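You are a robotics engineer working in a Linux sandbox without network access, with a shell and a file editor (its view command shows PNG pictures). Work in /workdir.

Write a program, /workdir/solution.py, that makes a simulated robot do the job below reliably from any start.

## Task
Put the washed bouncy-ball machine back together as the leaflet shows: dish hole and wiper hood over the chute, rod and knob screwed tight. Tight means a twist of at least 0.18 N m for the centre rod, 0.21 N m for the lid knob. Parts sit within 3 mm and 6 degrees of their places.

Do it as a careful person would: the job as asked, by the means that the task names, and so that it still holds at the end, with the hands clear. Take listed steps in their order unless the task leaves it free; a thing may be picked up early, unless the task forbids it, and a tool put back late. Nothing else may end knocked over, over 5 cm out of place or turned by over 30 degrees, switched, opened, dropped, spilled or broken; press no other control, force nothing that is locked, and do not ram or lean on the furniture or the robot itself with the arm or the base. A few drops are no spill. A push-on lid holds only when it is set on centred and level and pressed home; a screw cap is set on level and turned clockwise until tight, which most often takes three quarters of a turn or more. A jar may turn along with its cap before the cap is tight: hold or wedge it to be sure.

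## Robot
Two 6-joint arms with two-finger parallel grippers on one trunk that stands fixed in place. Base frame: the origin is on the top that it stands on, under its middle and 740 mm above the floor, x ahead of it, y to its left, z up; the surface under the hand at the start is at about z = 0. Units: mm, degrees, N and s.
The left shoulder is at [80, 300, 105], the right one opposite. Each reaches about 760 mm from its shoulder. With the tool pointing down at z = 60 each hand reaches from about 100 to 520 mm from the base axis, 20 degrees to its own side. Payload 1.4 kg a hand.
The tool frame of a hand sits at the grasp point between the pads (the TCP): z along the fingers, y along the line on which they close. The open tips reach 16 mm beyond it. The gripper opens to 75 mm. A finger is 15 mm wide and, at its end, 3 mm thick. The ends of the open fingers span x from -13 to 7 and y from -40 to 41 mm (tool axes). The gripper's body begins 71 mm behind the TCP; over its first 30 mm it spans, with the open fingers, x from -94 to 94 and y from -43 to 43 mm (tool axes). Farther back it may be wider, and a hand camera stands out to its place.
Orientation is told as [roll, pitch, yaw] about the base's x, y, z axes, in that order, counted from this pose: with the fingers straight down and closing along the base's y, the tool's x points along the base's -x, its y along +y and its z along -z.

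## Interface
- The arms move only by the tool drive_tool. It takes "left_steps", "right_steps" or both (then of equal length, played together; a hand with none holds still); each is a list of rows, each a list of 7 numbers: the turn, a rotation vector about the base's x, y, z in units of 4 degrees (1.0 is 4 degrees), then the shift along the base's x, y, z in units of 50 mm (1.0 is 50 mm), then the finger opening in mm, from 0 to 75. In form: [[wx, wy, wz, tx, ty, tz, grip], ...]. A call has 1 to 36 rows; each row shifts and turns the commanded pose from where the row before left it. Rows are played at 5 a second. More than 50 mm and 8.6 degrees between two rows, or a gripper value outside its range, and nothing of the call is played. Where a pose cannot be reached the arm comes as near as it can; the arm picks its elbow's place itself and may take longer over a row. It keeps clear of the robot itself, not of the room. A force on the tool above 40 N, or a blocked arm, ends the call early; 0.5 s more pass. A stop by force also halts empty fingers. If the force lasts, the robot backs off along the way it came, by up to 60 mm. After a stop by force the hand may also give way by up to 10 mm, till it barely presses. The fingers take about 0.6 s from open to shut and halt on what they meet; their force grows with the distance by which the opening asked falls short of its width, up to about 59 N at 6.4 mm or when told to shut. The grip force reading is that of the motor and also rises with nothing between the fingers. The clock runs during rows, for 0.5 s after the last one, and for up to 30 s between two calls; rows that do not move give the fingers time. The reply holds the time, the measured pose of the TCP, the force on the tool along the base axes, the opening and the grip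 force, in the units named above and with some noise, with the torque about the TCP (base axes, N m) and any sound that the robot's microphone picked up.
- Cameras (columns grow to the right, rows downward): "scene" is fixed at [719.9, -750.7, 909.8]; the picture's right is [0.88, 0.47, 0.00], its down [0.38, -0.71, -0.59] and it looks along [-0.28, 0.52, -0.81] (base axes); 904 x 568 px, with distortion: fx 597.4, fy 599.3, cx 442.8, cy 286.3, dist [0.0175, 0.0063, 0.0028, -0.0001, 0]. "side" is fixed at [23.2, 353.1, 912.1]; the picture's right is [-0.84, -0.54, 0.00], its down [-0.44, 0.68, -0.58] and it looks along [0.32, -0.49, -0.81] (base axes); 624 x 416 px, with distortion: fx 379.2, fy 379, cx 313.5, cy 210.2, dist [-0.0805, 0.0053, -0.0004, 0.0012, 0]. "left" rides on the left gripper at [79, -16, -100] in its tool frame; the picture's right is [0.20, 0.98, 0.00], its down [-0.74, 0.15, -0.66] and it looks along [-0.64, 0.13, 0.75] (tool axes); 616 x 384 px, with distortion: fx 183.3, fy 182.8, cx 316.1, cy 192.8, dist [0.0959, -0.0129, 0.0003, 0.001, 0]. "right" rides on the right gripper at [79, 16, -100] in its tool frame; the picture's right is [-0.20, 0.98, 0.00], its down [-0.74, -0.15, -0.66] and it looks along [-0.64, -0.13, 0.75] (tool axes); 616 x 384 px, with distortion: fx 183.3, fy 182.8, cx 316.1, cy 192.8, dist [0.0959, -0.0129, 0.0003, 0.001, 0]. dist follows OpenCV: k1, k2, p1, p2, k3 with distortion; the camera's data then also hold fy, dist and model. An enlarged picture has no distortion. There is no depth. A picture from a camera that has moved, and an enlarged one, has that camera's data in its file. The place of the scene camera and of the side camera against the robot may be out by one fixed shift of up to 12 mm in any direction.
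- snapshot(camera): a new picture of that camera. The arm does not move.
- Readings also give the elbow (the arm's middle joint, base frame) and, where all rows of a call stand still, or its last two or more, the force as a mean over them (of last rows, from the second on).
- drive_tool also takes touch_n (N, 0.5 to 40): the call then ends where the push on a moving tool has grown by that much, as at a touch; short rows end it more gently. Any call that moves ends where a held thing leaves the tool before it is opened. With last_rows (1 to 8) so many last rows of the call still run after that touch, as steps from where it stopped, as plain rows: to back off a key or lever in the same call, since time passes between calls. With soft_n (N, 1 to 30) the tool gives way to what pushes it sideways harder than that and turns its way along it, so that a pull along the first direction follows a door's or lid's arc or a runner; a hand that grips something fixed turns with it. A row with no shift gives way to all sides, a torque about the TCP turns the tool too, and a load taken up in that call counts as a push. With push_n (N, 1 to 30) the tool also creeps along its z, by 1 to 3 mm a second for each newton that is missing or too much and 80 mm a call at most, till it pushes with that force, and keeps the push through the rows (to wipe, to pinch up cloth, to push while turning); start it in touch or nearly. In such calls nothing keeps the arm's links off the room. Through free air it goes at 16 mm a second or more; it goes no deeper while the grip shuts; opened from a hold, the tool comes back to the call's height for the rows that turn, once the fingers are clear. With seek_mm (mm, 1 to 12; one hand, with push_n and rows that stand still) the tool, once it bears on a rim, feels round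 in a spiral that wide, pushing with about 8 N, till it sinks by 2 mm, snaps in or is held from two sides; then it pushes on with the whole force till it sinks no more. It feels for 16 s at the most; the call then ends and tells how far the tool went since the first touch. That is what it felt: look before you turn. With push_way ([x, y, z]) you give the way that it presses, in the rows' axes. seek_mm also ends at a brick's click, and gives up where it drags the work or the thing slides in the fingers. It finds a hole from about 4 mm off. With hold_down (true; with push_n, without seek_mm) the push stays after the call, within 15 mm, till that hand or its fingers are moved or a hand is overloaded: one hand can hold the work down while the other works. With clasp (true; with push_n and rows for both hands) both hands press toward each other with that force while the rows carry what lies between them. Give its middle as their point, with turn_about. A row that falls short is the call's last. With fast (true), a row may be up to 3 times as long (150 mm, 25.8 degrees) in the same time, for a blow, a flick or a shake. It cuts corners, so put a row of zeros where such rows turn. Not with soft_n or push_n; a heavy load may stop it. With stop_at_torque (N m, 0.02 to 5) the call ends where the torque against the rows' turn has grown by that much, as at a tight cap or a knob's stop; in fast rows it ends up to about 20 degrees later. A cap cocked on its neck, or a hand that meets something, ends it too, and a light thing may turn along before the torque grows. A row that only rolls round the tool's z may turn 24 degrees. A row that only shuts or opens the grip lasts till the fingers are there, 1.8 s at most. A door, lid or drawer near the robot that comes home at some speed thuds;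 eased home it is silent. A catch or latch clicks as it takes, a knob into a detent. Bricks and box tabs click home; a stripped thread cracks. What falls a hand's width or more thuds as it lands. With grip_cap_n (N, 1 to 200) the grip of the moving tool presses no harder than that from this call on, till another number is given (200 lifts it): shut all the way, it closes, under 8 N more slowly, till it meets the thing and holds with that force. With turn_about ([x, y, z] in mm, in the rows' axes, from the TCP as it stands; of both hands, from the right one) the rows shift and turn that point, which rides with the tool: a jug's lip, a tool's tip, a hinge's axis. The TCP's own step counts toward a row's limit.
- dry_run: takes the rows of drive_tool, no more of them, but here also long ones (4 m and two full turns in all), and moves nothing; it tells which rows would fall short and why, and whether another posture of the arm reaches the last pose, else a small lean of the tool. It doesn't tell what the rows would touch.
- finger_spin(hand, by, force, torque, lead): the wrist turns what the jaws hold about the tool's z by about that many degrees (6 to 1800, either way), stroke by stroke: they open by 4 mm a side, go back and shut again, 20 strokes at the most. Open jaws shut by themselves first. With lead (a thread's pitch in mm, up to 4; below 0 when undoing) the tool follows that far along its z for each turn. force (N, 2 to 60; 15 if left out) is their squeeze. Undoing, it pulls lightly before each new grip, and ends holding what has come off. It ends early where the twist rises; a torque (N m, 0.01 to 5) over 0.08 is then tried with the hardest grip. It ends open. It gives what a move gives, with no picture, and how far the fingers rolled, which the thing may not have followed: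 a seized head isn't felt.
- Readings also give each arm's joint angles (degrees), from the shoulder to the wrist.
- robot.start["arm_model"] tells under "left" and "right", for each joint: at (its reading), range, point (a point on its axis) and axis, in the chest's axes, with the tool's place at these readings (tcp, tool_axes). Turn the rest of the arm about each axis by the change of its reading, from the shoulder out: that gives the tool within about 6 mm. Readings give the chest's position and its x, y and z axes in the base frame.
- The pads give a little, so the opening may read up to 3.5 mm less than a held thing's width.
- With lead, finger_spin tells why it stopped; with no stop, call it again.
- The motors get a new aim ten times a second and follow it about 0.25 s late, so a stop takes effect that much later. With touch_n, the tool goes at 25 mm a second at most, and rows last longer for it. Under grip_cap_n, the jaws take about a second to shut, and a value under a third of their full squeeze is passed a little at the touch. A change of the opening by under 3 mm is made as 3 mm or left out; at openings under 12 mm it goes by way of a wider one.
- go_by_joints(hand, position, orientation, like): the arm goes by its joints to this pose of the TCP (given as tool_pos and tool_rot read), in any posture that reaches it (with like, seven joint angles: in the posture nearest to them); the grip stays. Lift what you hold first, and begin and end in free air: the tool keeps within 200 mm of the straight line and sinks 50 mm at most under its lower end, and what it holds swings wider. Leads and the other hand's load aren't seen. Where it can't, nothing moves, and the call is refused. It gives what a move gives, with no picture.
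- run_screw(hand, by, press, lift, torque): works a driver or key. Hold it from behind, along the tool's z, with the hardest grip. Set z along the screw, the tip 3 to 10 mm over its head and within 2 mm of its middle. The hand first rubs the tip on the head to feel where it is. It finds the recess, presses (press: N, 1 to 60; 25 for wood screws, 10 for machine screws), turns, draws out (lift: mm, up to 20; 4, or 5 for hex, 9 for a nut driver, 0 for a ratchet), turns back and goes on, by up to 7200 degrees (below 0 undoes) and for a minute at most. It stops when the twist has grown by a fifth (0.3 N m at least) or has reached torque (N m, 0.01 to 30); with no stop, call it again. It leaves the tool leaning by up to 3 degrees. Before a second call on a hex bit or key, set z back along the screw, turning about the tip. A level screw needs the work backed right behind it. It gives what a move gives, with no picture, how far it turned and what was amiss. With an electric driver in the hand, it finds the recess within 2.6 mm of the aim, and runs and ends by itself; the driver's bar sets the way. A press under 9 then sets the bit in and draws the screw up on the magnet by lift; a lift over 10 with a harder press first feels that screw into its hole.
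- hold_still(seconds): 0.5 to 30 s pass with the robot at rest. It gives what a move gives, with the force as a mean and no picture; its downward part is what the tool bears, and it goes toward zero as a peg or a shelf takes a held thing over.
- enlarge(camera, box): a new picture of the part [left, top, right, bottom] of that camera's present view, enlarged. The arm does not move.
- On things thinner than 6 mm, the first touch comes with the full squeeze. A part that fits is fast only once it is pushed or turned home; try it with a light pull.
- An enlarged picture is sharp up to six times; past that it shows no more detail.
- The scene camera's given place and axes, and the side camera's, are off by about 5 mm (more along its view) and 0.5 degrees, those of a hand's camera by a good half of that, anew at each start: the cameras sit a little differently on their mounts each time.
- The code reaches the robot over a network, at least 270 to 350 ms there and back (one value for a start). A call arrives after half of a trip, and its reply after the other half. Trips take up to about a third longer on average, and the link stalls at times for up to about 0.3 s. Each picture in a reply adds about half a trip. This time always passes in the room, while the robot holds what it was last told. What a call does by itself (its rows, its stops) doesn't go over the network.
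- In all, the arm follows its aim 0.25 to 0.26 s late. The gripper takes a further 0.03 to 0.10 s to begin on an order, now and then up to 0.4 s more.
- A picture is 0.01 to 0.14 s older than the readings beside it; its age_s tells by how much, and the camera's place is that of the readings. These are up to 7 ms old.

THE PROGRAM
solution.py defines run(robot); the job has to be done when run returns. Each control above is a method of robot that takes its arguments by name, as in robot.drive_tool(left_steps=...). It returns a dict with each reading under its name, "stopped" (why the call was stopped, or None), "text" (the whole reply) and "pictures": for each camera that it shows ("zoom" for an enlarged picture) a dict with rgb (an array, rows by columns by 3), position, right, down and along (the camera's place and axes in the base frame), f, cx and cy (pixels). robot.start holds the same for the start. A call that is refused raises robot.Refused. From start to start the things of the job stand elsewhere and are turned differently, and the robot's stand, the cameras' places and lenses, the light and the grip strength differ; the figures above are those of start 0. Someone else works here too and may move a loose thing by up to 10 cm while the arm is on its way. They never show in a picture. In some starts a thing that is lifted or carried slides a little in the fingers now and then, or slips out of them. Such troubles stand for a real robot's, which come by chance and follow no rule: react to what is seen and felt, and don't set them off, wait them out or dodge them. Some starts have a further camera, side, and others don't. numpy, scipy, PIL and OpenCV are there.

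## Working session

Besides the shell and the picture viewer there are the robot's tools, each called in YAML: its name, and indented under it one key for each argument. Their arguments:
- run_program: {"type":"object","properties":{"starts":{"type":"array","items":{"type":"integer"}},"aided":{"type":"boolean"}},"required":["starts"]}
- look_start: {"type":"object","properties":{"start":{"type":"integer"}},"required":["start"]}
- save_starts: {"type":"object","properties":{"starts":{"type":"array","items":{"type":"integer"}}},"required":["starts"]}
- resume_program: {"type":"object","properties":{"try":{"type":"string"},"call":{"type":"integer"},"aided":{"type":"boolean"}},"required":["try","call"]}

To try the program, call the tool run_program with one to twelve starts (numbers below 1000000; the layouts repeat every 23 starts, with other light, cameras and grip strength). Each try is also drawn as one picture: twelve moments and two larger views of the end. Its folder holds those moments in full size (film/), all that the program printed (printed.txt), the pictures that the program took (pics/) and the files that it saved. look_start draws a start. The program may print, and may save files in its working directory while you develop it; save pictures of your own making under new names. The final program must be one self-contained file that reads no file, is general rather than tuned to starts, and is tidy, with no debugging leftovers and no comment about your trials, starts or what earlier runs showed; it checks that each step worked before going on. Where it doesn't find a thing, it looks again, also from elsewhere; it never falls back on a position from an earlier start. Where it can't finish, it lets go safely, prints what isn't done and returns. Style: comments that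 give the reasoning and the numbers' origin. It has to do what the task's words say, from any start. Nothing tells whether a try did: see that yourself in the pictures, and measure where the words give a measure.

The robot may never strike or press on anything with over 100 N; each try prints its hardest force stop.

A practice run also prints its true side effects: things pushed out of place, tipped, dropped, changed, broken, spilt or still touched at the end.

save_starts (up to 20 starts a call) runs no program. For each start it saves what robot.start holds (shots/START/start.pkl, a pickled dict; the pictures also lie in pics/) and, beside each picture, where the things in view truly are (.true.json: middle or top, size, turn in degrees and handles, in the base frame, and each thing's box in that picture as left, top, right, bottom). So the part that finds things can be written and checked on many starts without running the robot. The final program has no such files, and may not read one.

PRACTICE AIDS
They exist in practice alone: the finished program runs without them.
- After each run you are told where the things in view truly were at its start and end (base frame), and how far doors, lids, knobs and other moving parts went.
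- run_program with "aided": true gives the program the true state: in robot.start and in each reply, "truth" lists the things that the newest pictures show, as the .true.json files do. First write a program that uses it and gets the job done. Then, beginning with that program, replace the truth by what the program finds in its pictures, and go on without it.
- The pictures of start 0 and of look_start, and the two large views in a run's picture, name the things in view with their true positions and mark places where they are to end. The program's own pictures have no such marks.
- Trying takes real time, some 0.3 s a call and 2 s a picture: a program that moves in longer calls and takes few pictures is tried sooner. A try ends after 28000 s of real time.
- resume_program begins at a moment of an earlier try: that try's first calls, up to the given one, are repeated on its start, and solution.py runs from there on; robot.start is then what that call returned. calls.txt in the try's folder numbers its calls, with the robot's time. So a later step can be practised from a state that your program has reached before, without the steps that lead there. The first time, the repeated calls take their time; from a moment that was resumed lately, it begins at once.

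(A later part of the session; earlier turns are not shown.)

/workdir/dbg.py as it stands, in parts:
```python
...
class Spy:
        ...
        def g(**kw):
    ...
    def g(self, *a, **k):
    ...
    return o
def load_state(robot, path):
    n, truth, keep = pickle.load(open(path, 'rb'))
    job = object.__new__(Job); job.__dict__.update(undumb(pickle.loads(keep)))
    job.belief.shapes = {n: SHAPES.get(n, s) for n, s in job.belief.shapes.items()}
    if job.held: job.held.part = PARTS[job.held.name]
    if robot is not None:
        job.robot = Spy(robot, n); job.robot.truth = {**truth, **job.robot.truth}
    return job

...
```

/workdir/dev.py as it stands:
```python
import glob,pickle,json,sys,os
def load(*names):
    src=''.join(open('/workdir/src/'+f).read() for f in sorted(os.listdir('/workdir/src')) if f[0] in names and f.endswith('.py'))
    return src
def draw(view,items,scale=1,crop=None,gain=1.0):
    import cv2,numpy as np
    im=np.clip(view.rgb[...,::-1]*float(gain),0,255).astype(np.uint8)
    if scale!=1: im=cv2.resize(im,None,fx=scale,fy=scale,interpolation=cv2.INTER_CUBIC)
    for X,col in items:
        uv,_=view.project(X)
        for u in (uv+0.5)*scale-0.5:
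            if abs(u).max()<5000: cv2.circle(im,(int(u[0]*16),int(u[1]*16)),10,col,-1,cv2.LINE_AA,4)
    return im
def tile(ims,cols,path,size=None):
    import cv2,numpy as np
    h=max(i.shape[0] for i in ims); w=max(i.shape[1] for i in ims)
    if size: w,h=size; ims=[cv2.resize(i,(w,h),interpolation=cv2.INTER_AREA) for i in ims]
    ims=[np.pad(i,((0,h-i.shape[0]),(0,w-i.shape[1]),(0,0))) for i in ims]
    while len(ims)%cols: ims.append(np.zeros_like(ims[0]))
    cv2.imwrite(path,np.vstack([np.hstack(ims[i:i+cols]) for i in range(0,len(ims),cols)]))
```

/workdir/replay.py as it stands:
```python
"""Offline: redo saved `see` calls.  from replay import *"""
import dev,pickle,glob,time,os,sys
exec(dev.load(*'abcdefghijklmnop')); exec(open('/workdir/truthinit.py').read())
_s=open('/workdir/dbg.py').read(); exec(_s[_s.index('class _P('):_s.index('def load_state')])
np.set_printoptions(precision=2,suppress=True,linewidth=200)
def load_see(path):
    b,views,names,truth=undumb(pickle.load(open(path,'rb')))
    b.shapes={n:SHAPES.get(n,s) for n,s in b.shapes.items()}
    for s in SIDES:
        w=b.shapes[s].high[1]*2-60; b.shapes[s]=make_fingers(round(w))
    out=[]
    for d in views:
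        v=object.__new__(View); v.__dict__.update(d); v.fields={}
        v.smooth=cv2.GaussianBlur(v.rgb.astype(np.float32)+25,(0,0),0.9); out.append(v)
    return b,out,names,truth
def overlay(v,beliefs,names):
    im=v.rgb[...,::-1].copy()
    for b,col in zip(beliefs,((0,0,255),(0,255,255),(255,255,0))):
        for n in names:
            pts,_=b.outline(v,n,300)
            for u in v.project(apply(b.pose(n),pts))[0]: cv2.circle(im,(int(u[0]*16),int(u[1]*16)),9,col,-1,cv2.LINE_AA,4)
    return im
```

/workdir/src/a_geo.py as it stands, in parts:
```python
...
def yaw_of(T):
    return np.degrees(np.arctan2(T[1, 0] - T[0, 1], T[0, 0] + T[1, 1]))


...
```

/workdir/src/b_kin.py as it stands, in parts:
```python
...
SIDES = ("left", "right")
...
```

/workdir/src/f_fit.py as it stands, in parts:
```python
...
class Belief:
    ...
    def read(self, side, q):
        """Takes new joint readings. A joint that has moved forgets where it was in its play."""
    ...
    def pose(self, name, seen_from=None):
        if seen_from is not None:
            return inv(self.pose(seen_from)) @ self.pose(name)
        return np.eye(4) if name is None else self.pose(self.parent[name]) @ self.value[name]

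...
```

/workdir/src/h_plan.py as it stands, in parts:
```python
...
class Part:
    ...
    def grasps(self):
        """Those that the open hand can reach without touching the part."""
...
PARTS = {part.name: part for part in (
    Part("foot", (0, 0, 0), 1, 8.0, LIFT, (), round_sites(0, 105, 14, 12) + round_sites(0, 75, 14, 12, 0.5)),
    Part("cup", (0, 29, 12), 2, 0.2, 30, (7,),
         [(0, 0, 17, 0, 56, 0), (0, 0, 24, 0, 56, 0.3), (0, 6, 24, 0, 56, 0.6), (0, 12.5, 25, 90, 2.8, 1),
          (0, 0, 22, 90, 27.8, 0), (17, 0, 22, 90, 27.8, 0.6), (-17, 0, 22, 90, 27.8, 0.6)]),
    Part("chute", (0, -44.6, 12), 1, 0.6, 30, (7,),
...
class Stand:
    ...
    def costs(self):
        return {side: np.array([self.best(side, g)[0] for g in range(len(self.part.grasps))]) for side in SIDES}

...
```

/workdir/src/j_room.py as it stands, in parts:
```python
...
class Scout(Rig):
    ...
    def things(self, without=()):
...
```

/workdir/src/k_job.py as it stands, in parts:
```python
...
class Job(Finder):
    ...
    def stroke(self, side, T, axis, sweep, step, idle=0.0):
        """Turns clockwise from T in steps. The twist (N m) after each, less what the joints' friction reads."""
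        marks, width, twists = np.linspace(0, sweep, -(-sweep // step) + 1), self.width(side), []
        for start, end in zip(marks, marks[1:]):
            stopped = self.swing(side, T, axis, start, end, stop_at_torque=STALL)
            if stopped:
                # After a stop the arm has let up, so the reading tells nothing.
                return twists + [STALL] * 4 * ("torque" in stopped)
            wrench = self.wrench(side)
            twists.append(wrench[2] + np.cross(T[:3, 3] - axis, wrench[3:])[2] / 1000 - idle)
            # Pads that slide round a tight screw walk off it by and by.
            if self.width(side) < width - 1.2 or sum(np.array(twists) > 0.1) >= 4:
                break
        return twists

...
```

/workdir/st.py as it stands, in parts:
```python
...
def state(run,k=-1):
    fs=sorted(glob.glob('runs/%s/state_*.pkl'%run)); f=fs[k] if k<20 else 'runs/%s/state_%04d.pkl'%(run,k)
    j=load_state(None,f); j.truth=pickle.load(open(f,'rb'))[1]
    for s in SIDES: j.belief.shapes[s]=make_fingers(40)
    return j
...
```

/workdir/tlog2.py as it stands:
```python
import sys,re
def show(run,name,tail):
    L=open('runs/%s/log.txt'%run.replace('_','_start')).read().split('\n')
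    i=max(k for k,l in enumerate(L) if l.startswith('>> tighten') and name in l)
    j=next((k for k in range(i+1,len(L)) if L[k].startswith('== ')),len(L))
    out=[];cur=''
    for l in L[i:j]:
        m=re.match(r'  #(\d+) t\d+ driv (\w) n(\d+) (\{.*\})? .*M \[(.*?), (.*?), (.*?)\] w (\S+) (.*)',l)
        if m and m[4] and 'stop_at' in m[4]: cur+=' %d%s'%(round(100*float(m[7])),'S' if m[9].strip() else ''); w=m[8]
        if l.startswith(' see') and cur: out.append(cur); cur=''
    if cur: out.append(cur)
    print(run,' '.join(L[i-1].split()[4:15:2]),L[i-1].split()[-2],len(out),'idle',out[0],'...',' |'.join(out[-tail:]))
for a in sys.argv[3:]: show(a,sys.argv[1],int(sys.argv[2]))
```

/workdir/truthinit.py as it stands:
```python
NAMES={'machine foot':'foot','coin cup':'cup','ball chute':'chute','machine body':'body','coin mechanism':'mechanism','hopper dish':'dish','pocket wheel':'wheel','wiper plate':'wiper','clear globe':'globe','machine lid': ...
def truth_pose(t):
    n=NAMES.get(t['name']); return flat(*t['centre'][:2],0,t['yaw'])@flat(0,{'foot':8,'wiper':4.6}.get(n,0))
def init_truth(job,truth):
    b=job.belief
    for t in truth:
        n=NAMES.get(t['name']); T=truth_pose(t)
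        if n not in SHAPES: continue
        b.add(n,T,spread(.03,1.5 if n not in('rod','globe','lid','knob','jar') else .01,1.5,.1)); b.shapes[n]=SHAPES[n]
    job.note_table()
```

```bash
cd /workdir; rm -rf /tmp/src_bak_ctx15; cp -r src /tmp/src_bak_ctx15
cat > /tmp/t.py <<'EOF'
from replay import *
_s=open('/workdir/dbg.py').read(); exec(_s[_s.index('def load_state'):])
for d in sorted(glob.glob('runs/032_*'))+sorted(glob.glob('runs/029_*')):
    for f in sorted(glob.glob(d+'/state_*.pkl')):
        job=load_state(None,f)
        if job.tight==['rod']: break
    else: continue
    part=PARTS['wiper']
    t0=time.time()
    stand=job.stand(part,job.belief.pose('foot')@part.seat,job.things(['wiper']))
    own={s:np.array([g.cost for g in part.grasps]) for s in SIDES}
    c=stand.costs(); ways=sorted((c[s][g]+own[s][g],s,g) for s in SIDES for g in range(len(part.grasps)))
    desc=lambda w:'%.1f %s lean%d low%.1f w%d'%(w[0],w[1][0],part.grasps[w[2]].lean,part.grasps[w[2]].low,part.grasps[w[2]].width)
    print(d[5:],'yaw %.1f'%yaw_of(job.belief.value['wiper']),sum(np.isfinite(w[0]) for w in ways),[desc(w) for w in ways[:3]],'%.1fs'%(time.time()-t0))
EOF
python3 - < /tmp/t.py
```

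```text
032_start163 yaw -4.5 35 ['2.1 l lean-30 low15.0 w26', '2.1 r lean60 low11.0 w26', '2.1 l lean60 low11.0 w26'] 0.2s
032_start164 yaw -4.5 28 ['2.2 l lean60 low11.0 w26', '2.2 r lean60 low11.0 w26', '2.4 l lean60 low15.0 w26'] 0.1s
032_start165 yaw -4.6 19 ['2.1 l lean60 low11.0 w26', '2.4 l lean68 low11.0 w26', '2.5 l lean60 low15.0 w26'] 0.1s
032_start166 yaw -5.0 29 ['2.1 l lean60 low11.0 w26', '2.1 r lean60 low11.0 w26', '2.4 l lean68 low11.0 w26'] 0.1s
032_start167 yaw -5.4 27 ['2.4 r lean60 low11.0 w26', '2.4 l lean60 low11.0 w26', '2.5 l lean60 low15.0 w26'] 0.1s
032_start168 yaw -5.0 29 ['2.1 l lean60 low11.0 w26', '2.3 r lean68 low11.0 w26', '2.3 l lean68 low11.0 w26'] 0.1s
032_start169 yaw -5.0 34 ['1.7 r lean-30 low11.0 w26', '1.9 r lean-30 low15.0 w26', '2.2 r lean60 low11.0 w26'] 0.1s
032_start170 yaw -4.6 31 ['2.1 r lean60 low11.0 w26', '2.1 l lean60 low11.0 w26', '2.4 r lean68 low11.0 w26'] 0.1s
032_start171 yaw -5.4 29 ['2.3 l lean60 low11.0 w26', '2.3 r lean60 low11.0 w26', '2.5 r lean60 low15.0 w26'] 0.1s
032_start172 yaw -5.0 14 ['2.1 l lean60 low11.0 w26', '2.3 l lean68 low11.0 w26', '2.5 l lean60 low15.0 w26'] 0.1s
032_start173 yaw -4.8 30 ['2.2 r lean60 low11.0 w26', '2.2 l lean60 low11.0 w26', '2.4 r lean68 low11.0 w26'] 0.1s
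032_start174 yaw -4.7 13 ['2.2 l lean60 low11.0 w26', '2.4 l lean60 low15.0 w26', '2.4 l lean68 low11.0 w26'] 0.1s
029_start151 yaw -5.3 7 ['2.1 l lean60 low11.0 w26', '2.4 l lean68 low11.0 w26', '2.5 l lean60 low15.0 w26'] 0.1s
029_start152 yaw -4.5 26 ['2.2 l lean60 low11.0 w26', '2.2 r lean-30 low15.0 w26', '2.2 r lean60 low11.0 w26'] 0.1s
029_start153 yaw -1.6 29 ['2.1 l lean60 low11.0 w26', '2.1 r lean60 low11.0 w26', '2.3 r lean68 low11.0 w26'] 0.1s
029_start154 yaw -4.7 30 ['2.1 l lean60 low11.0 w26', '2.1 r lean60 low11.0 w26', '2.3 l lean68 low11.0 w26'] 0.1s
029_start155 yaw -4.4 32 ['2.3 r lean60 low11.0 w26', '2.3 l lean60 low11.0 w26', '2.5 l lean60 low15.0 w26'] 0.1s
029_start157 yaw -5.2 30 ['1.9 r lean-30 low15.0 w26', '2.3 r lean60 low11.0 w26', '2.3 l lean60 low11.0 w26'] 0.1s
029_start158 yaw -5.8 36 ['2.2 r lean60 low11.0 w26', '2.2 l lean60 low11.0 w26', '2.4 l lean60 low15.0 w26'] 0.1s
029_start159 yaw -4.1 28 ['2.4 l lean60 low11.0 w26', '2.4 r lean60 low11.0 w26', '2.6 r lean-30 low15.0 w26'] 0.1s
029_start160 yaw -5.7 16 ['2.2 r lean60 low11.0 w26', '2.4 r lean68 low11.0 w26', '2.5 r lean60 low15.0 w26'] 0.1s
029_start161 yaw -0.7 27 ['2.2 l lean60 low11.0 w26', '2.5 l lean68 low11.0 w26', '2.5 l lean60 low15.0 w26'] 0.1s
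029_start162 yaw -4.5 23 ['2.1 l lean60 low11.0 w26', '2.4 l lean68 low11.0 w26', '2.4 l lean60 low15.0 w26'] 0.1s
```

```bash
cd /workdir; python3 tlog2.py rod 12 029_161 029_153 029_154 029_159 029_162; awk '/>> tighten.*rod/{f=1} /== /{f=0} f' runs/029_start161/log.txt | tail -42 | cut -c1-200 | sed 's/stop_at_torque/sat/; s/the commanded pose is now.*//' | grep -v TEXT; grep "== LEG" runs/029_start161/log.txt | tail -7
```

```text
029_161 right 3 52 5 26 2.8 90 57 idle  2 4 6 5 7 3 ...  -11S | -12S | -8S | -5S | -14S | -21S | -17S | -14S | -18S | -20S | -15S | -21S
029_153 right 3 52 5 26 2.8 90 31 idle  7 1 3 2 2 6 ...  7 6 | 4 8 | 8 7 | 3 6 | 9 6 4 1 9 6 | 9 10 5 3 13 18 | 13 26 38 44 16 | 21 25 28 22 | 26 15 32 21 | 25 26 35 26 | 29 26 41 35 | 28 15 31 30
029_154 right 3 52 5 26 2.8 120 24 idle  5 7 2 0 4 6 2 0 ...  4 2 | 7 4 | 8 2 | 2 3 | 8 7 | 6 5 | 11 6 3 8 6 5 4 4 | 6 7 11 9 5 6 5 6 | 3 9 8 13 23 51 39 | 35 30 42 54 | 37 24 40 46 | 7S
029_159 n22 -472.5, F 1.3, M -0.02, w 29 idle  6 4 4 5 3 5 3 6 ...  6 4 | 9 10 4 3 3 14 5 3 | 12 6 9 8 7 3 5 4 | 7 7 13 8 49 33 50 35 | -2S | -1S | -4S | -4S | -16S | -9S | 46 53 29 55 | 1S
029_162 right 3 52 5 26 2.5 90 32 idle  0 2 0 6 6 -1 ...  4 6 | -5 1 | 12 11 | 4 8 2 6 6 6 | 0 2 7 0 8 2 | 4 12 9 10 2 7 | 5 11 6 9 7 9 | 4 -3S | 30 52 37 36 | 20 51 34 42 | 22 5S | 30 0S
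  #1029 t2481 driv r n7 {'sat': 0.6} [291.0, -195.4, 179.4] F [-1.7, 1.5, -0.8] M [-0.08, -0.09, -0.21] w 24.4 stopped in row 5 (right hand): the torque grew by the amount asked; the comman
  #1030 t2483 driv r n3  [290.8, -194.9, 179.4] F [-0.9, 0.1, -1.3] M [-0.01, 0.0, -0.01] w 44.2  
  #1031 t2486 driv r n12  [290.5, -196.3, 178.3] F [0.7, 0.2, 0.8] M [-0.02, 0.03, -0.02] w 44.2  
 see #1032 right 0.5s foot 0.00/0 ; dish 0.79/216; whee 0.82/110; wipe 0.87/296; rod 0.90/146 
  #1033 t2489 driv r n3  [291.2, -197.0, 178.5] F [0.9, 0.9, 2.1] M [-0.1, 0.23, 0.02] w 24.6  
  #1034 t2492 driv r n7 {'sat': 0.6} [291.6, -194.4, 180.9] F [-1.5, 1.8, -1.9] M [-0.03, -0.08, -0.17] w 24.4 stopped in row 5 (right hand): the torque grew by the amount asked; the comman
  #1035 t2494 driv r n3  [291.4, -194.0, 180.8] F [0.8, 1.0, -1.1] M [-0.05, 0.02, -0.04] w 44.2  
  #1036 t2497 driv r n12  [291.3, -196.9, 177.9] F [0.0, 0.3, 0.5] M [0.0, 0.06, -0.01] w 44.2  
 see #1037 right 0.5s foot 0.00/0 ; dish 0.78/217; whee 0.77/100; wipe 0.86/281; rod 0.91/144 
  #1038 t2500 driv r n3  [291.2, -196.5, 177.9] F [-0.3, 0.0, 2.2] M [-0.03, 0.01, -0.07] w 24.6  
  #1039 t2502 driv r n7 {'sat': 0.6} [291.5, -194.7, 180.0] F [-0.6, 1.1, -1.7] M [-0.01, -0.09, -0.14] w 24.4 stopped in row 5 (right hand): the torque grew by the amount asked; the comman
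  #1040 t2504 driv r n3  [291.2, -194.4, 179.9] F [0.0, 0.7, -0.4] M [0.03, -0.01, -0.01] w 44.5  
  #1041 t2507 driv r n11  [291.4, -197.5, 177.1] F [1.9, -0.7, 1.1] M [-0.01, 0.04, -0.03] w 44.5  
 see #1042 right 0.4s foot 0.00/0 ; dish 0.77/220; whee 0.78/97; wipe 0.87/280; rod 0.89/142 
  #1043 t2510 driv r n3  [291.0, -197.5, 176.2] F [0.8, 0.4, 0.1] M [0.0, -0.03, 0.11] w 24.6  
  #1044 t2512 driv r n7 {'sat': 0.6} [290.3, -196.6, 179.5] F [-2.5, 0.8, -0.6] M [-0.02, -0.06, -0.18] w 24.1 stopped in row 5 (right hand): the torque grew by the amount asked; the comman
  #1045 t2514 driv r n3  [290.2, -196.1, 179.6] F [-0.7, 0.1, 0.0] M [-0.03, 0.03, -0.05] w 44.2  
  #1046 t2517 driv r n12  [290.9, -196.4, 177.6] F [1.1, 0.6, 0.9] M [0.01, 0.03, 0.0] w 44.2  
 see #1047 right 0.5s foot 0.00/0 ; dish 0.76/214; whee 0.78/102; wipe 0.86/292; rod 0.91/145 
  #1048 t2520 driv r n3  [291.0, -195.9, 177.7] F [0.2, -0.9, -0.7] M [-0.03, -0.23, -0.02] w 24.6  
  #1049 t2522 driv r n7 {'sat': 0.6} [291.7, -194.1, 180.8] F [-1.3, 2.4, -1.9] M [-0.09, -0.1, -0.2] w 24.4 stopped in row 6 (right hand): the torque grew by the amount asked; the commande
  #1050 t2524 driv r n3  [292.0, -193.9, 179.7] F [-0.6, 0.4, -0.3] M [0.0, 0.02, -0.04] w 44.5  
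  #1051 t2528 driv r n12  [291.7, -197.7, 177.4] F [0.8, 0.3, 1.3] M [0.0, 0.05, -0.03] w 44.5  
 see #1052 right 0.3s foot 0.00/0 ; dish 0.78/216; whee 0.77/102; wipe 0.86/281; rod 0.91/144 
  #1053 t2530 driv r n3  [291.4, -197.6, 177.4] F [2.1, 1.3, 1.3] M [-0.06, 0.19, -0.05] w 24.6  
  #1054 t2532 driv r n7 {'sat': 0.6} [291.0, -196.1, 179.1] F [-2.1, 1.4, -1.4] M [-0.03, -0.11, -0.15] w 24.4 stopped in row 4 (right hand): the torque grew by the amount asked; the comman
  #1055 t2534 driv r n3  [290.8, -195.7, 179.1] F [0.1, 0.5, 0.4] M [-0.01, 0.03, -0.03] w 44.5  
  #1056 t2537 driv r n11  [290.1, -197.1, 177.2] F [1.0, -0.1, 1.4] M [0.03, 0.01, -0.03] w 44.5  
 see #1057 right 0.3s foot 0.00/0 ; dish 0.78/215; whee 0.77/100; wipe 0.86/291; rod 0.91/145 
  #1058 t2540 driv r n3  [291.0, -197.9, 177.3] F [1.3, 0.6, 0.8] M [-0.09, 0.21, -0.08] w 24.6  
  #1059 t2542 driv r n7 {'sat': 0.6} [291.5, -194.9, 179.8] F [-2.8, 2.1, -2.2] M [-0.07, -0.15, -0.21] w 24.1 stopped in row 5 (right hand): the torque grew by the amount asked; the comman
  #1060 t2544 driv r n3  [291.5, -195.4, 178.9] F [-0.8, 0.2, -2.0] M [-0.02, -0.05, -0.03] w 44.2  
  #1061 t2547 driv r n12  [291.3, -197.9, 177.7] F [-2.4, 0.4, -3.4] M [0.06, -0.09, 0.04] w 44.2  
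  #1062 t2551 driv r n12  [268.2, -240.0, 193.5] F [1.3, -1.8, -0.3] M [0.04, -0.08, 0.09] w 44.2  
   rod 
== LEG #605 wiper right g 50 lean 44 low 15 w 26 cost 3.2 seat 0s
== LEG #643 rod right g 11 lean 44 low 25 w 8 cost 1.8 seat 0s
== LEG #673 rod right g 3 lean 52 low 5 w 26 cost 2.8 sweep 90 0s
== LEG #1062 globe right g 13 lean 52 low 82 w 4 cost 2.5 seat 0s
== LEG #1103 lid right g 8 lean 44 low 20.5 w 36 cost 1.3 seat 0s
== LEG #1149 knob right g 9 lean 44 low 7 w 31.4 cost 2.0 seat 0s
== LEG #1182 knob left g 13 lean 76 low 7 w 31.4 cost 2.4 sweep 90 0s
```

```bash
cd /workdir; python3 tlog2.py rod 40 029_161; python3 tlog2.py knob 30 029_161; awk '/>> tighten.*rod/{f=1} /== /{f=0} f' runs/029_start161/log.txt | awk -F'#' '{split($2,a," "); if (a[1]>=835 && a[1]<=885) print}' | cut -c1-170 | sed 's/stop_at_torque/sat/; s/the commanded pose is now.*//' | grep -v TEXT; ls runs/029_start161/o | tail -150 | head -60 | tr '\n' ' '
```

```text
029_161 right 3 52 5 26 2.8 90 57 idle  2 4 6 5 7 3 ...  7 1 | 5 -2 | 3 2 | 10 5 | 7 3 | 8 11 | 11 8 8 2 0 6 | 4 1 7 5 10 18 | -6S | -7S | 23 20 31 35 | 31 24 18 -14S | -7S | -9S | -18S | -14S | -10S | 24 33 24 4S | -5S | -21S | -19S | -14S | -6S | -16S | -19S | -8S | -4S | -16S | -11S | -12S | -8S | -5S | -14S | -21S | -17S | -14S | -18S | -20S | -15S | -21S
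029_161 n17 -471.9, F 1.1, M -0.01, w 20 idle  3 -1 0 4 2 5 ...  3 -1 0 4 2 5 | 4 5 | 9 7 | 8 6 | 6 11 | 1 9 | 6 7 | 11 9 | 7 11 | 6 12 | 7 3 | 5 7 | 4 11 | 2 8 5 1 9 7 | 6 13 8 2 9 11 | 2 13 6 4 9 6 | 7 7 6 13 13 21 | 24 35 25 31 | 23 41 19 26 | 32 36 36 32
  #835 t2047 driv r n15 {'sat': 0.6} [285.9, -189.4, 186.0] F [1.0, -1.2, -0.5] M [-0.11, 0.09, 0.03] w 24.4  
  #836 t2051 driv r n15 {'sat': 0.6} [286.3, -179.2, 183.4] F [0.4, -1.4, 1.1] M [-0.09, 0.16, 0.02] w 24.4  
  #837 t2053 driv r n3  [286.3, -179.1, 181.1] F [-0.3, -2.2, -1.2] M [0.0, 0.02, 0.04] w 44.5  
  #838 t2060 driv r n32  [291.2, -198.4, 176.0] F [0.5, -0.2, 1.3] M [-0.03, 0.03, 0.0] w 44.5  
 see #839 right 0.5s foot 0.00/0 ; dish 0.78/215; whee 0.80/110; wipe 0.86/295; rod 0.89/150 
  #840 t2064 driv r n11  [290.5, -197.7, 178.8] F [1.3, 0.9, 1.6] M [-0.02, 0.06, -0.03] w 44.5  
 see #841 right 0.5s foot 0.00/0 ; dish 0.78/215; whee 0.87/121; wipe 0.87/302; rod 0.89/150 
  #842 t2067 driv r n3  [291.2, -197.6, 178.8] F [1.5, 0.6, 1.2] M [-0.04, 0.17, -0.03] w 24.4  
  #843 t2071 driv r n15 {'sat': 0.6} [286.1, -189.4, 186.2] F [-0.7, -0.8, 1.0] M [-0.15, 0.09, 0.1] w 24.4  
  #844 t2075 driv r n15 {'sat': 0.6} [286.3, -179.7, 183.7] F [0.0, -3.6, -3.0] M [-0.07, -0.07, 0.05] w 24.4  
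  #845 t2076 driv r n3  [286.7, -178.7, 181.6] F [0.5, -2.1, -0.7] M [0.01, 0.02, 0.07] w 44.5  
  #846 t2084 driv r n32  [292.2, -199.1, 177.6] F [0.5, 0.8, 1.5] M [0.01, 0.05, -0.01] w 44.5  
 see #847 right 0.5s foot 0.00/0 ; dish 0.80/214; whee 0.79/114; wipe 0.85/294; rod 0.89/151 
  #848 t2088 driv r n10  [292.2, -197.5, 177.9] F [0.7, -0.5, 1.4] M [-0.04, 0.04, 0.0] w 44.5  
 see #849 right 0.3s foot 0.00/0 ; dish 0.77/215; whee 0.79/112; wipe 0.85/291; rod 0.90/149 
  #850 t2090 driv r n3  [291.2, -197.1, 177.5] F [0.5, -0.2, 0.0] M [0.01, -0.01, -0.04] w 24.4  
  #851 t2094 driv r n15 {'sat': 0.6} [286.4, -189.4, 185.3] F [-1.1, -1.5, -1.5] M [-0.05, -0.15, 0.07] w 24.4  
  #852 t2098 driv r n15 {'sat': 0.6} [286.7, -179.4, 182.8] F [-0.4, -1.9, -0.8] M [0.07, -0.02, 0.03] w 24.4  
  #853 t2100 driv r n3  [286.9, -179.3, 182.9] F [0.7, -1.8, 0.0] M [-0.01, 0.03, 0.01] w 44.5  
  #854 t2107 driv r n32  [291.8, -199.5, 175.4] F [1.4, -0.8, 1.2] M [-0.05, 0.05, -0.02] w 44.5  
 see #855 right 0.5s foot 0.00/0 ; dish 0.77/218; whee 0.76/99; wipe 0.85/289; rod 0.90/147 
  #856 t2111 driv r n11  [291.5, -197.4, 178.2] F [0.8, -0.8, 1.6] M [-0.07, 0.01, 0.01] w 44.5  
 see #857 right 0.3s foot 0.00/0 ; dish 0.78/213; whee 0.82/114; wipe 0.85/300; rod 0.87/148 
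  #858 t2114 driv r n3  [290.8, -196.6, 178.2] F [0.6, -1.7, 1.0] M [0.0, 0.05, 0.07] w 24.4  
  #859 t2117 driv r n15 {'sat': 0.6} [286.0, -189.6, 185.7] F [0.5, -0.3, -1.4] M [-0.01, -0.16, 0.08] w 24.4  
  #860 t2121 driv r n15 {'sat': 0.6} [286.3, -179.4, 183.3] F [2.0, 0.5, 0.0] M [-0.05, 0.09, 0.11] w 24.4  
  #861 t2123 driv r n3  [286.9, -179.5, 182.2] F [0.1, -0.6, -1.0] M [-0.05, -0.02, 0.0] w 44.5  
  #862 t2130 driv r n32  [292.2, -199.6, 176.6] F [0.1, 0.2, 0.6] M [-0.03, 0.05, 0.01] w 44.5  
 see #863 right 0.5s foot 0.00/0 ; dish 0.76/220; whee 0.75/101; wipe 0.83/291; rod 0.87/146 
  #864 t2134 driv r n11  [290.0, -197.5, 176.4] F [0.4, 0.1, 1.3] M [-0.05, 0.04, -0.01] w 44.5  
 see #865 right 0.3s foot 0.00/0 ; dish 0.77/219; whee 0.79/101; wipe 0.84/292; rod 0.87/147 
  #866 t2137 driv r n3  [290.5, -197.9, 176.3] F [0.2, -0.1, -0.7] M [0.04, -0.05, -0.02] w 24.6  
  #867 t2139 driv r n7 {'sat': 0.6} [288.8, -195.4, 179.8] F [0.5, -1.2, 0.6] M [-0.05, -0.02, 0.11] w 24.6  
  #868 t2141 driv r n7 {'sat': 0.6} [286.9, -193.1, 182.8] F [-0.4, -0.9, 0.7] M [-0.04, -0.07, 0.08] w 24.6  
  #869 t2144 driv r n7 {'sat': 0.6} [285.4, -190.1, 184.1] F [0.6, -2.1, -0.5] M [-0.05, -0.01, 0.08] w 24.6  
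  #870 t2146 driv r n7 {'sat': 0.6} [284.1, -186.4, 184.0] F [0.5, -1.0, -0.7] M [-0.01, -0.02, 0.02] w 24.6  
  #871 t2148 driv r n7 {'sat': 0.6} [284.1, -182.3, 183.0] F [0.1, -1.3, 0.3] M [0.06, -0.02, 0.0] w 24.6  
  #872 t2150 driv r n7 {'sat': 0.6} [285.6, -179.1, 181.2] F [1.3, -1.8, -0.4] M [-0.02, 0.05, 0.06] w 24.6  
  #873 t2152 driv r n3  [285.9, -179.6, 181.4] F [-0.7, -0.8, -0.5] M [0.0, 0.06, 0.01] w 43.7  
  #874 t2159 driv r n32  [291.3, -198.8, 177.3] F [0.9, -0.2, 0.4] M [0.01, -0.01, 0.02] w 43.7  
 see #875 right 0.5s foot 0.00/0 ; dish 0.79/217; whee 0.75/110; wipe 0.83/297; rod 0.88/146 
  #876 t2163 driv r n10  [291.4, -196.7, 178.3] F [0.6, -1.8, 1.6] M [-0.02, 0.04, 0.04] w 43.7  
 see #877 right 0.3s foot 0.00/0 ; dish 0.79/220; whee 0.85/111; wipe 0.86/300; rod 0.89/147 
  #878 t2166 driv r n3  [291.0, -196.9, 178.4] F [0.0, -0.7, 0.6] M [-0.02, 0.09, -0.02] w 24.6  
  #879 t2168 driv r n7 {'sat': 0.6} [289.2, -194.7, 181.8] F [0.0, -1.2, 0.0] M [0.02, -0.07, 0.04] w 24.4  
  #880 t2170 driv r n7 {'sat': 0.6} [287.8, -192.3, 184.6] F [1.8, 0.3, 1.7] M [-0.08, 0.05, 0.01] w 24.4  
  #881 t2173 driv r n7 {'sat': 0.6} [286.2, -189.5, 185.7] F [-0.9, -1.6, -0.2] M [-0.06, -0.14, 0.07] w 24.4  
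  #882 t2175 driv r n7 {'sat': 0.6} [285.1, -186.3, 185.6] F [0.2, -2.0, 0.3] M [-0.04, -0.08, 0.05] w 24.4  
  #883 t2177 driv r n7 {'sat': 0.6} [285.0, -183.0, 184.7] F [0.4, -0.9, 0.4] M [-0.12, 0.01, 0.1] w 24.4  
  #884 t2180 driv r n7 {'sat': 0.6} [286.5, -179.8, 183.0] F [0.4, -2.9, 0.2] M [-0.05, 0.06, 0.18] w 24.4  
  #885 t2182 driv r n3  [286.2, -179.5, 181.0] F [0.8, -2.0, -0.6] M [0.0, 0.04, 0.04] w 43.4  
0699.jpg 0705.jpg 0707.jpg 0713.jpg 0715.jpg 0721.jpg 0723.jpg 0729.jpg 0731.jpg 0737.jpg 0739.jpg 0745.jpg 0747.jpg 0753.jpg 0755.jpg 0761.jpg 0763.jpg 0769.jpg 0775.jpg 0777.jpg 0783.jpg 0785.jpg 0791.jpg 0793.jpg 0799.jpg 0801.jpg 0807.jpg 0809.jpg 0815.jpg 0817.jpg 0823.jpg 0825.jpg 0831.jpg 0833.jpg 0839.jpg 0841.jpg 0847.jpg 0849.jpg 0855.jpg 0857.jpg 0863.jpg 0865.jpg 0875.jpg 0877.jpg 0887.jpg 0889.jpg 0894.jpg 0899.jpg 0901.jpg 0909.jpg 0917.jpg 0922.jpg 0927.jpg 0932.jpg 0937.jpg 0942.jpg 0950.jpg 0952.jpg 0957.jpg 0962.jpg 
```

```bash
cd /workdir; cat > /tmp/t.py <<'EOF'
from replay import *
_s=open('/workdir/dbg.py').read(); exec(_s[_s.index('def load_state'):])
part=PARTS['wiper']
part.sites=part.sites+[(0,-32,7,0,44,1.5),(0,31,7,0,15.8,1.5)]
for d in sorted(glob.glob('runs/032_*'))+sorted(glob.glob('runs/029_*')):
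    for f in sorted(glob.glob(d+'/state_*.pkl')):
        job=load_state(None,f)
        if job.tight==['rod']: break
    else: continue
    stand=job.stand(part,job.belief.pose('foot')@part.seat,job.things(['wiper']))
    own={s:np.array([g.cost for g in part.grasps]) for s in SIDES}
    c=stand.costs(); ways=sorted((c[s][g]+own[s][g],s,g) for s in SIDES for g in range(len(part.grasps)))
    desc=lambda w:'%.1f %s lean%d low%.0f'%(w[0],w[1][0],part.grasps[w[2]].lean,part.grasps[w[2]].low)
    F=job.belief.pose('foot')
    print(d[5:],F[:2,3].round(),'%.0f'%yaw_of(F),*[(W,sum(np.isfinite(w[0]) for w in ways if part.grasps[w[2]].width==W),[desc(w) for w in ways if part.grasps[w[2]].width==W and np.isfinite(w[0])][:2]) for W in (44,15.8)])
EOF
python3 - < /tmp/t.py
```

```text
032_start163 [278. -18.] -87 (44, np.int64(16), ['3.6 r lean44 low7', '3.7 l lean44 low7']) (15.8, np.int64(0), [])
032_start164 [374.  88.] 89 (44, np.int64(4), ['4.7 l lean76 low7', '4.7 r lean76 low7']) (15.8, np.int64(8), ['3.3 l lean44 low7', '3.6 l lean52 low7'])
032_start165 [ 368. -187.] -179 (44, np.int64(5), ['4.2 l lean52 low7', '5.5 l lean60 low7']) (15.8, np.int64(1), ['7.9 r lean-20 low7'])
032_start166 [298. -85.] -180 (44, np.int64(7), ['3.7 l lean44 low7', '4.2 l lean52 low7']) (15.8, np.int64(5), ['3.1 r lean44 low7', '3.3 r lean52 low7'])
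032_start167 [312.  61.] -87 (44, np.int64(10), ['3.8 r lean44 low7', '3.8 l lean44 low7']) (15.8, np.int64(0), [])
032_start168 [337. 243.] -61 (44, np.int64(13), ['3.6 l lean44 low7', '4.1 l lean44 low4']) (15.8, np.int64(0), [])
032_start169 [ 286. -165.] 75 (44, np.int64(4), ['4.3 l lean76 low7', '4.3 r lean76 low7']) (15.8, np.int64(10), ['3.0 l lean44 low7', '3.0 r lean44 low7'])
032_start170 [315.  53.] -97 (44, np.int64(14), ['3.5 l lean44 low7', '4.0 l lean44 low4']) (15.8, np.int64(0), [])
032_start171 [316. -37.] -92 (44, np.int64(14), ['3.6 r lean44 low7', '3.6 l lean44 low7']) (15.8, np.int64(0), [])
032_start172 [ 308. -109.] 29 (44, np.int64(2), ['4.3 l lean76 low7', '5.0 l lean76 low4']) (15.8, np.int64(4), ['2.9 l lean44 low7', '3.2 l lean52 low7'])
032_start173 [311. -73.] -1 (44, np.int64(9), ['3.7 r lean44 low7', '4.2 r lean44 low4']) (15.8, np.int64(4), ['3.0 l lean44 low7', '3.3 l lean52 low7'])
032_start174 [230. 415.] 148 (44, np.int64(2), ['4.3 l lean76 low7', '5.0 l lean76 low4']) (15.8, np.int64(5), ['3.0 l lean44 low7', '3.3 l lean52 low7'])
029_start151 [241. 419.] 92 (44, np.int64(2), ['4.4 l lean76 low7', '5.1 l lean76 low4']) (15.8, np.int64(4), ['3.1 l lean44 low7', '3.4 l lean52 low7'])
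029_start152 [318.  55.] 27 (44, np.int64(8), ['3.9 r lean44 low7', '4.1 r lean44 low4']) (15.8, np.int64(4), ['2.9 l lean44 low7', '3.2 l lean52 low7'])
029_start153 [ 314. -210.] -126 (44, np.int64(12), ['3.6 l lean44 low7', '4.1 l lean44 low4']) (15.8, np.int64(0), [])
029_start154 [329. -45.] 98 (44, np.int64(4), ['4.4 l lean76 low7', '4.4 r lean76 low7']) (15.8, np.int64(8), ['3.0 r lean44 low7', '3.3 r lean52 low7'])
029_start155 [263.  16.] 180 (44, np.int64(8), ['3.6 l lean44 low7', '4.1 l lean44 low4']) (15.8, np.int64(4), ['3.1 r lean44 low7', '3.4 r lean52 low7'])
029_start157 [ 331. -119.] -0 (44, np.int64(8), ['3.7 r lean44 low7', '4.3 r lean52 low7']) (15.8, np.int64(4), ['3.1 l lean44 low7', '3.4 l lean52 low7'])
029_start158 [268. -99.] 82 (44, np.int64(4), ['4.3 l lean76 low7', '4.3 r lean76 low7']) (15.8, np.int64(10), ['2.9 r lean44 low7', '2.9 l lean44 low7'])
029_start159 [275. -87.] -105 (44, np.int64(11), ['3.6 l lean44 low7', '4.1 l lean44 low4']) (15.8, np.int64(0), [])
029_start160 [308. 181.] 179 (44, np.int64(2), ['4.2 r lean76 low7', '5.0 r lean76 low4']) (15.8, np.int64(4), ['3.0 r lean44 low7', '3.3 r lean52 low7'])
029_start161 [ 285. -194.] -120 (44, np.int64(9), ['3.6 l lean44 low7', '4.1 l lean44 low4']) (15.8, np.int64(0), [])
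029_start162 [240. -48.] 29 (44, np.int64(5), ['4.3 l lean76 low7', '5.0 l lean76 low4']) (15.8, np.int64(4), ['3.0 l lean44 low7', '3.3 l lean52 low7'])
```

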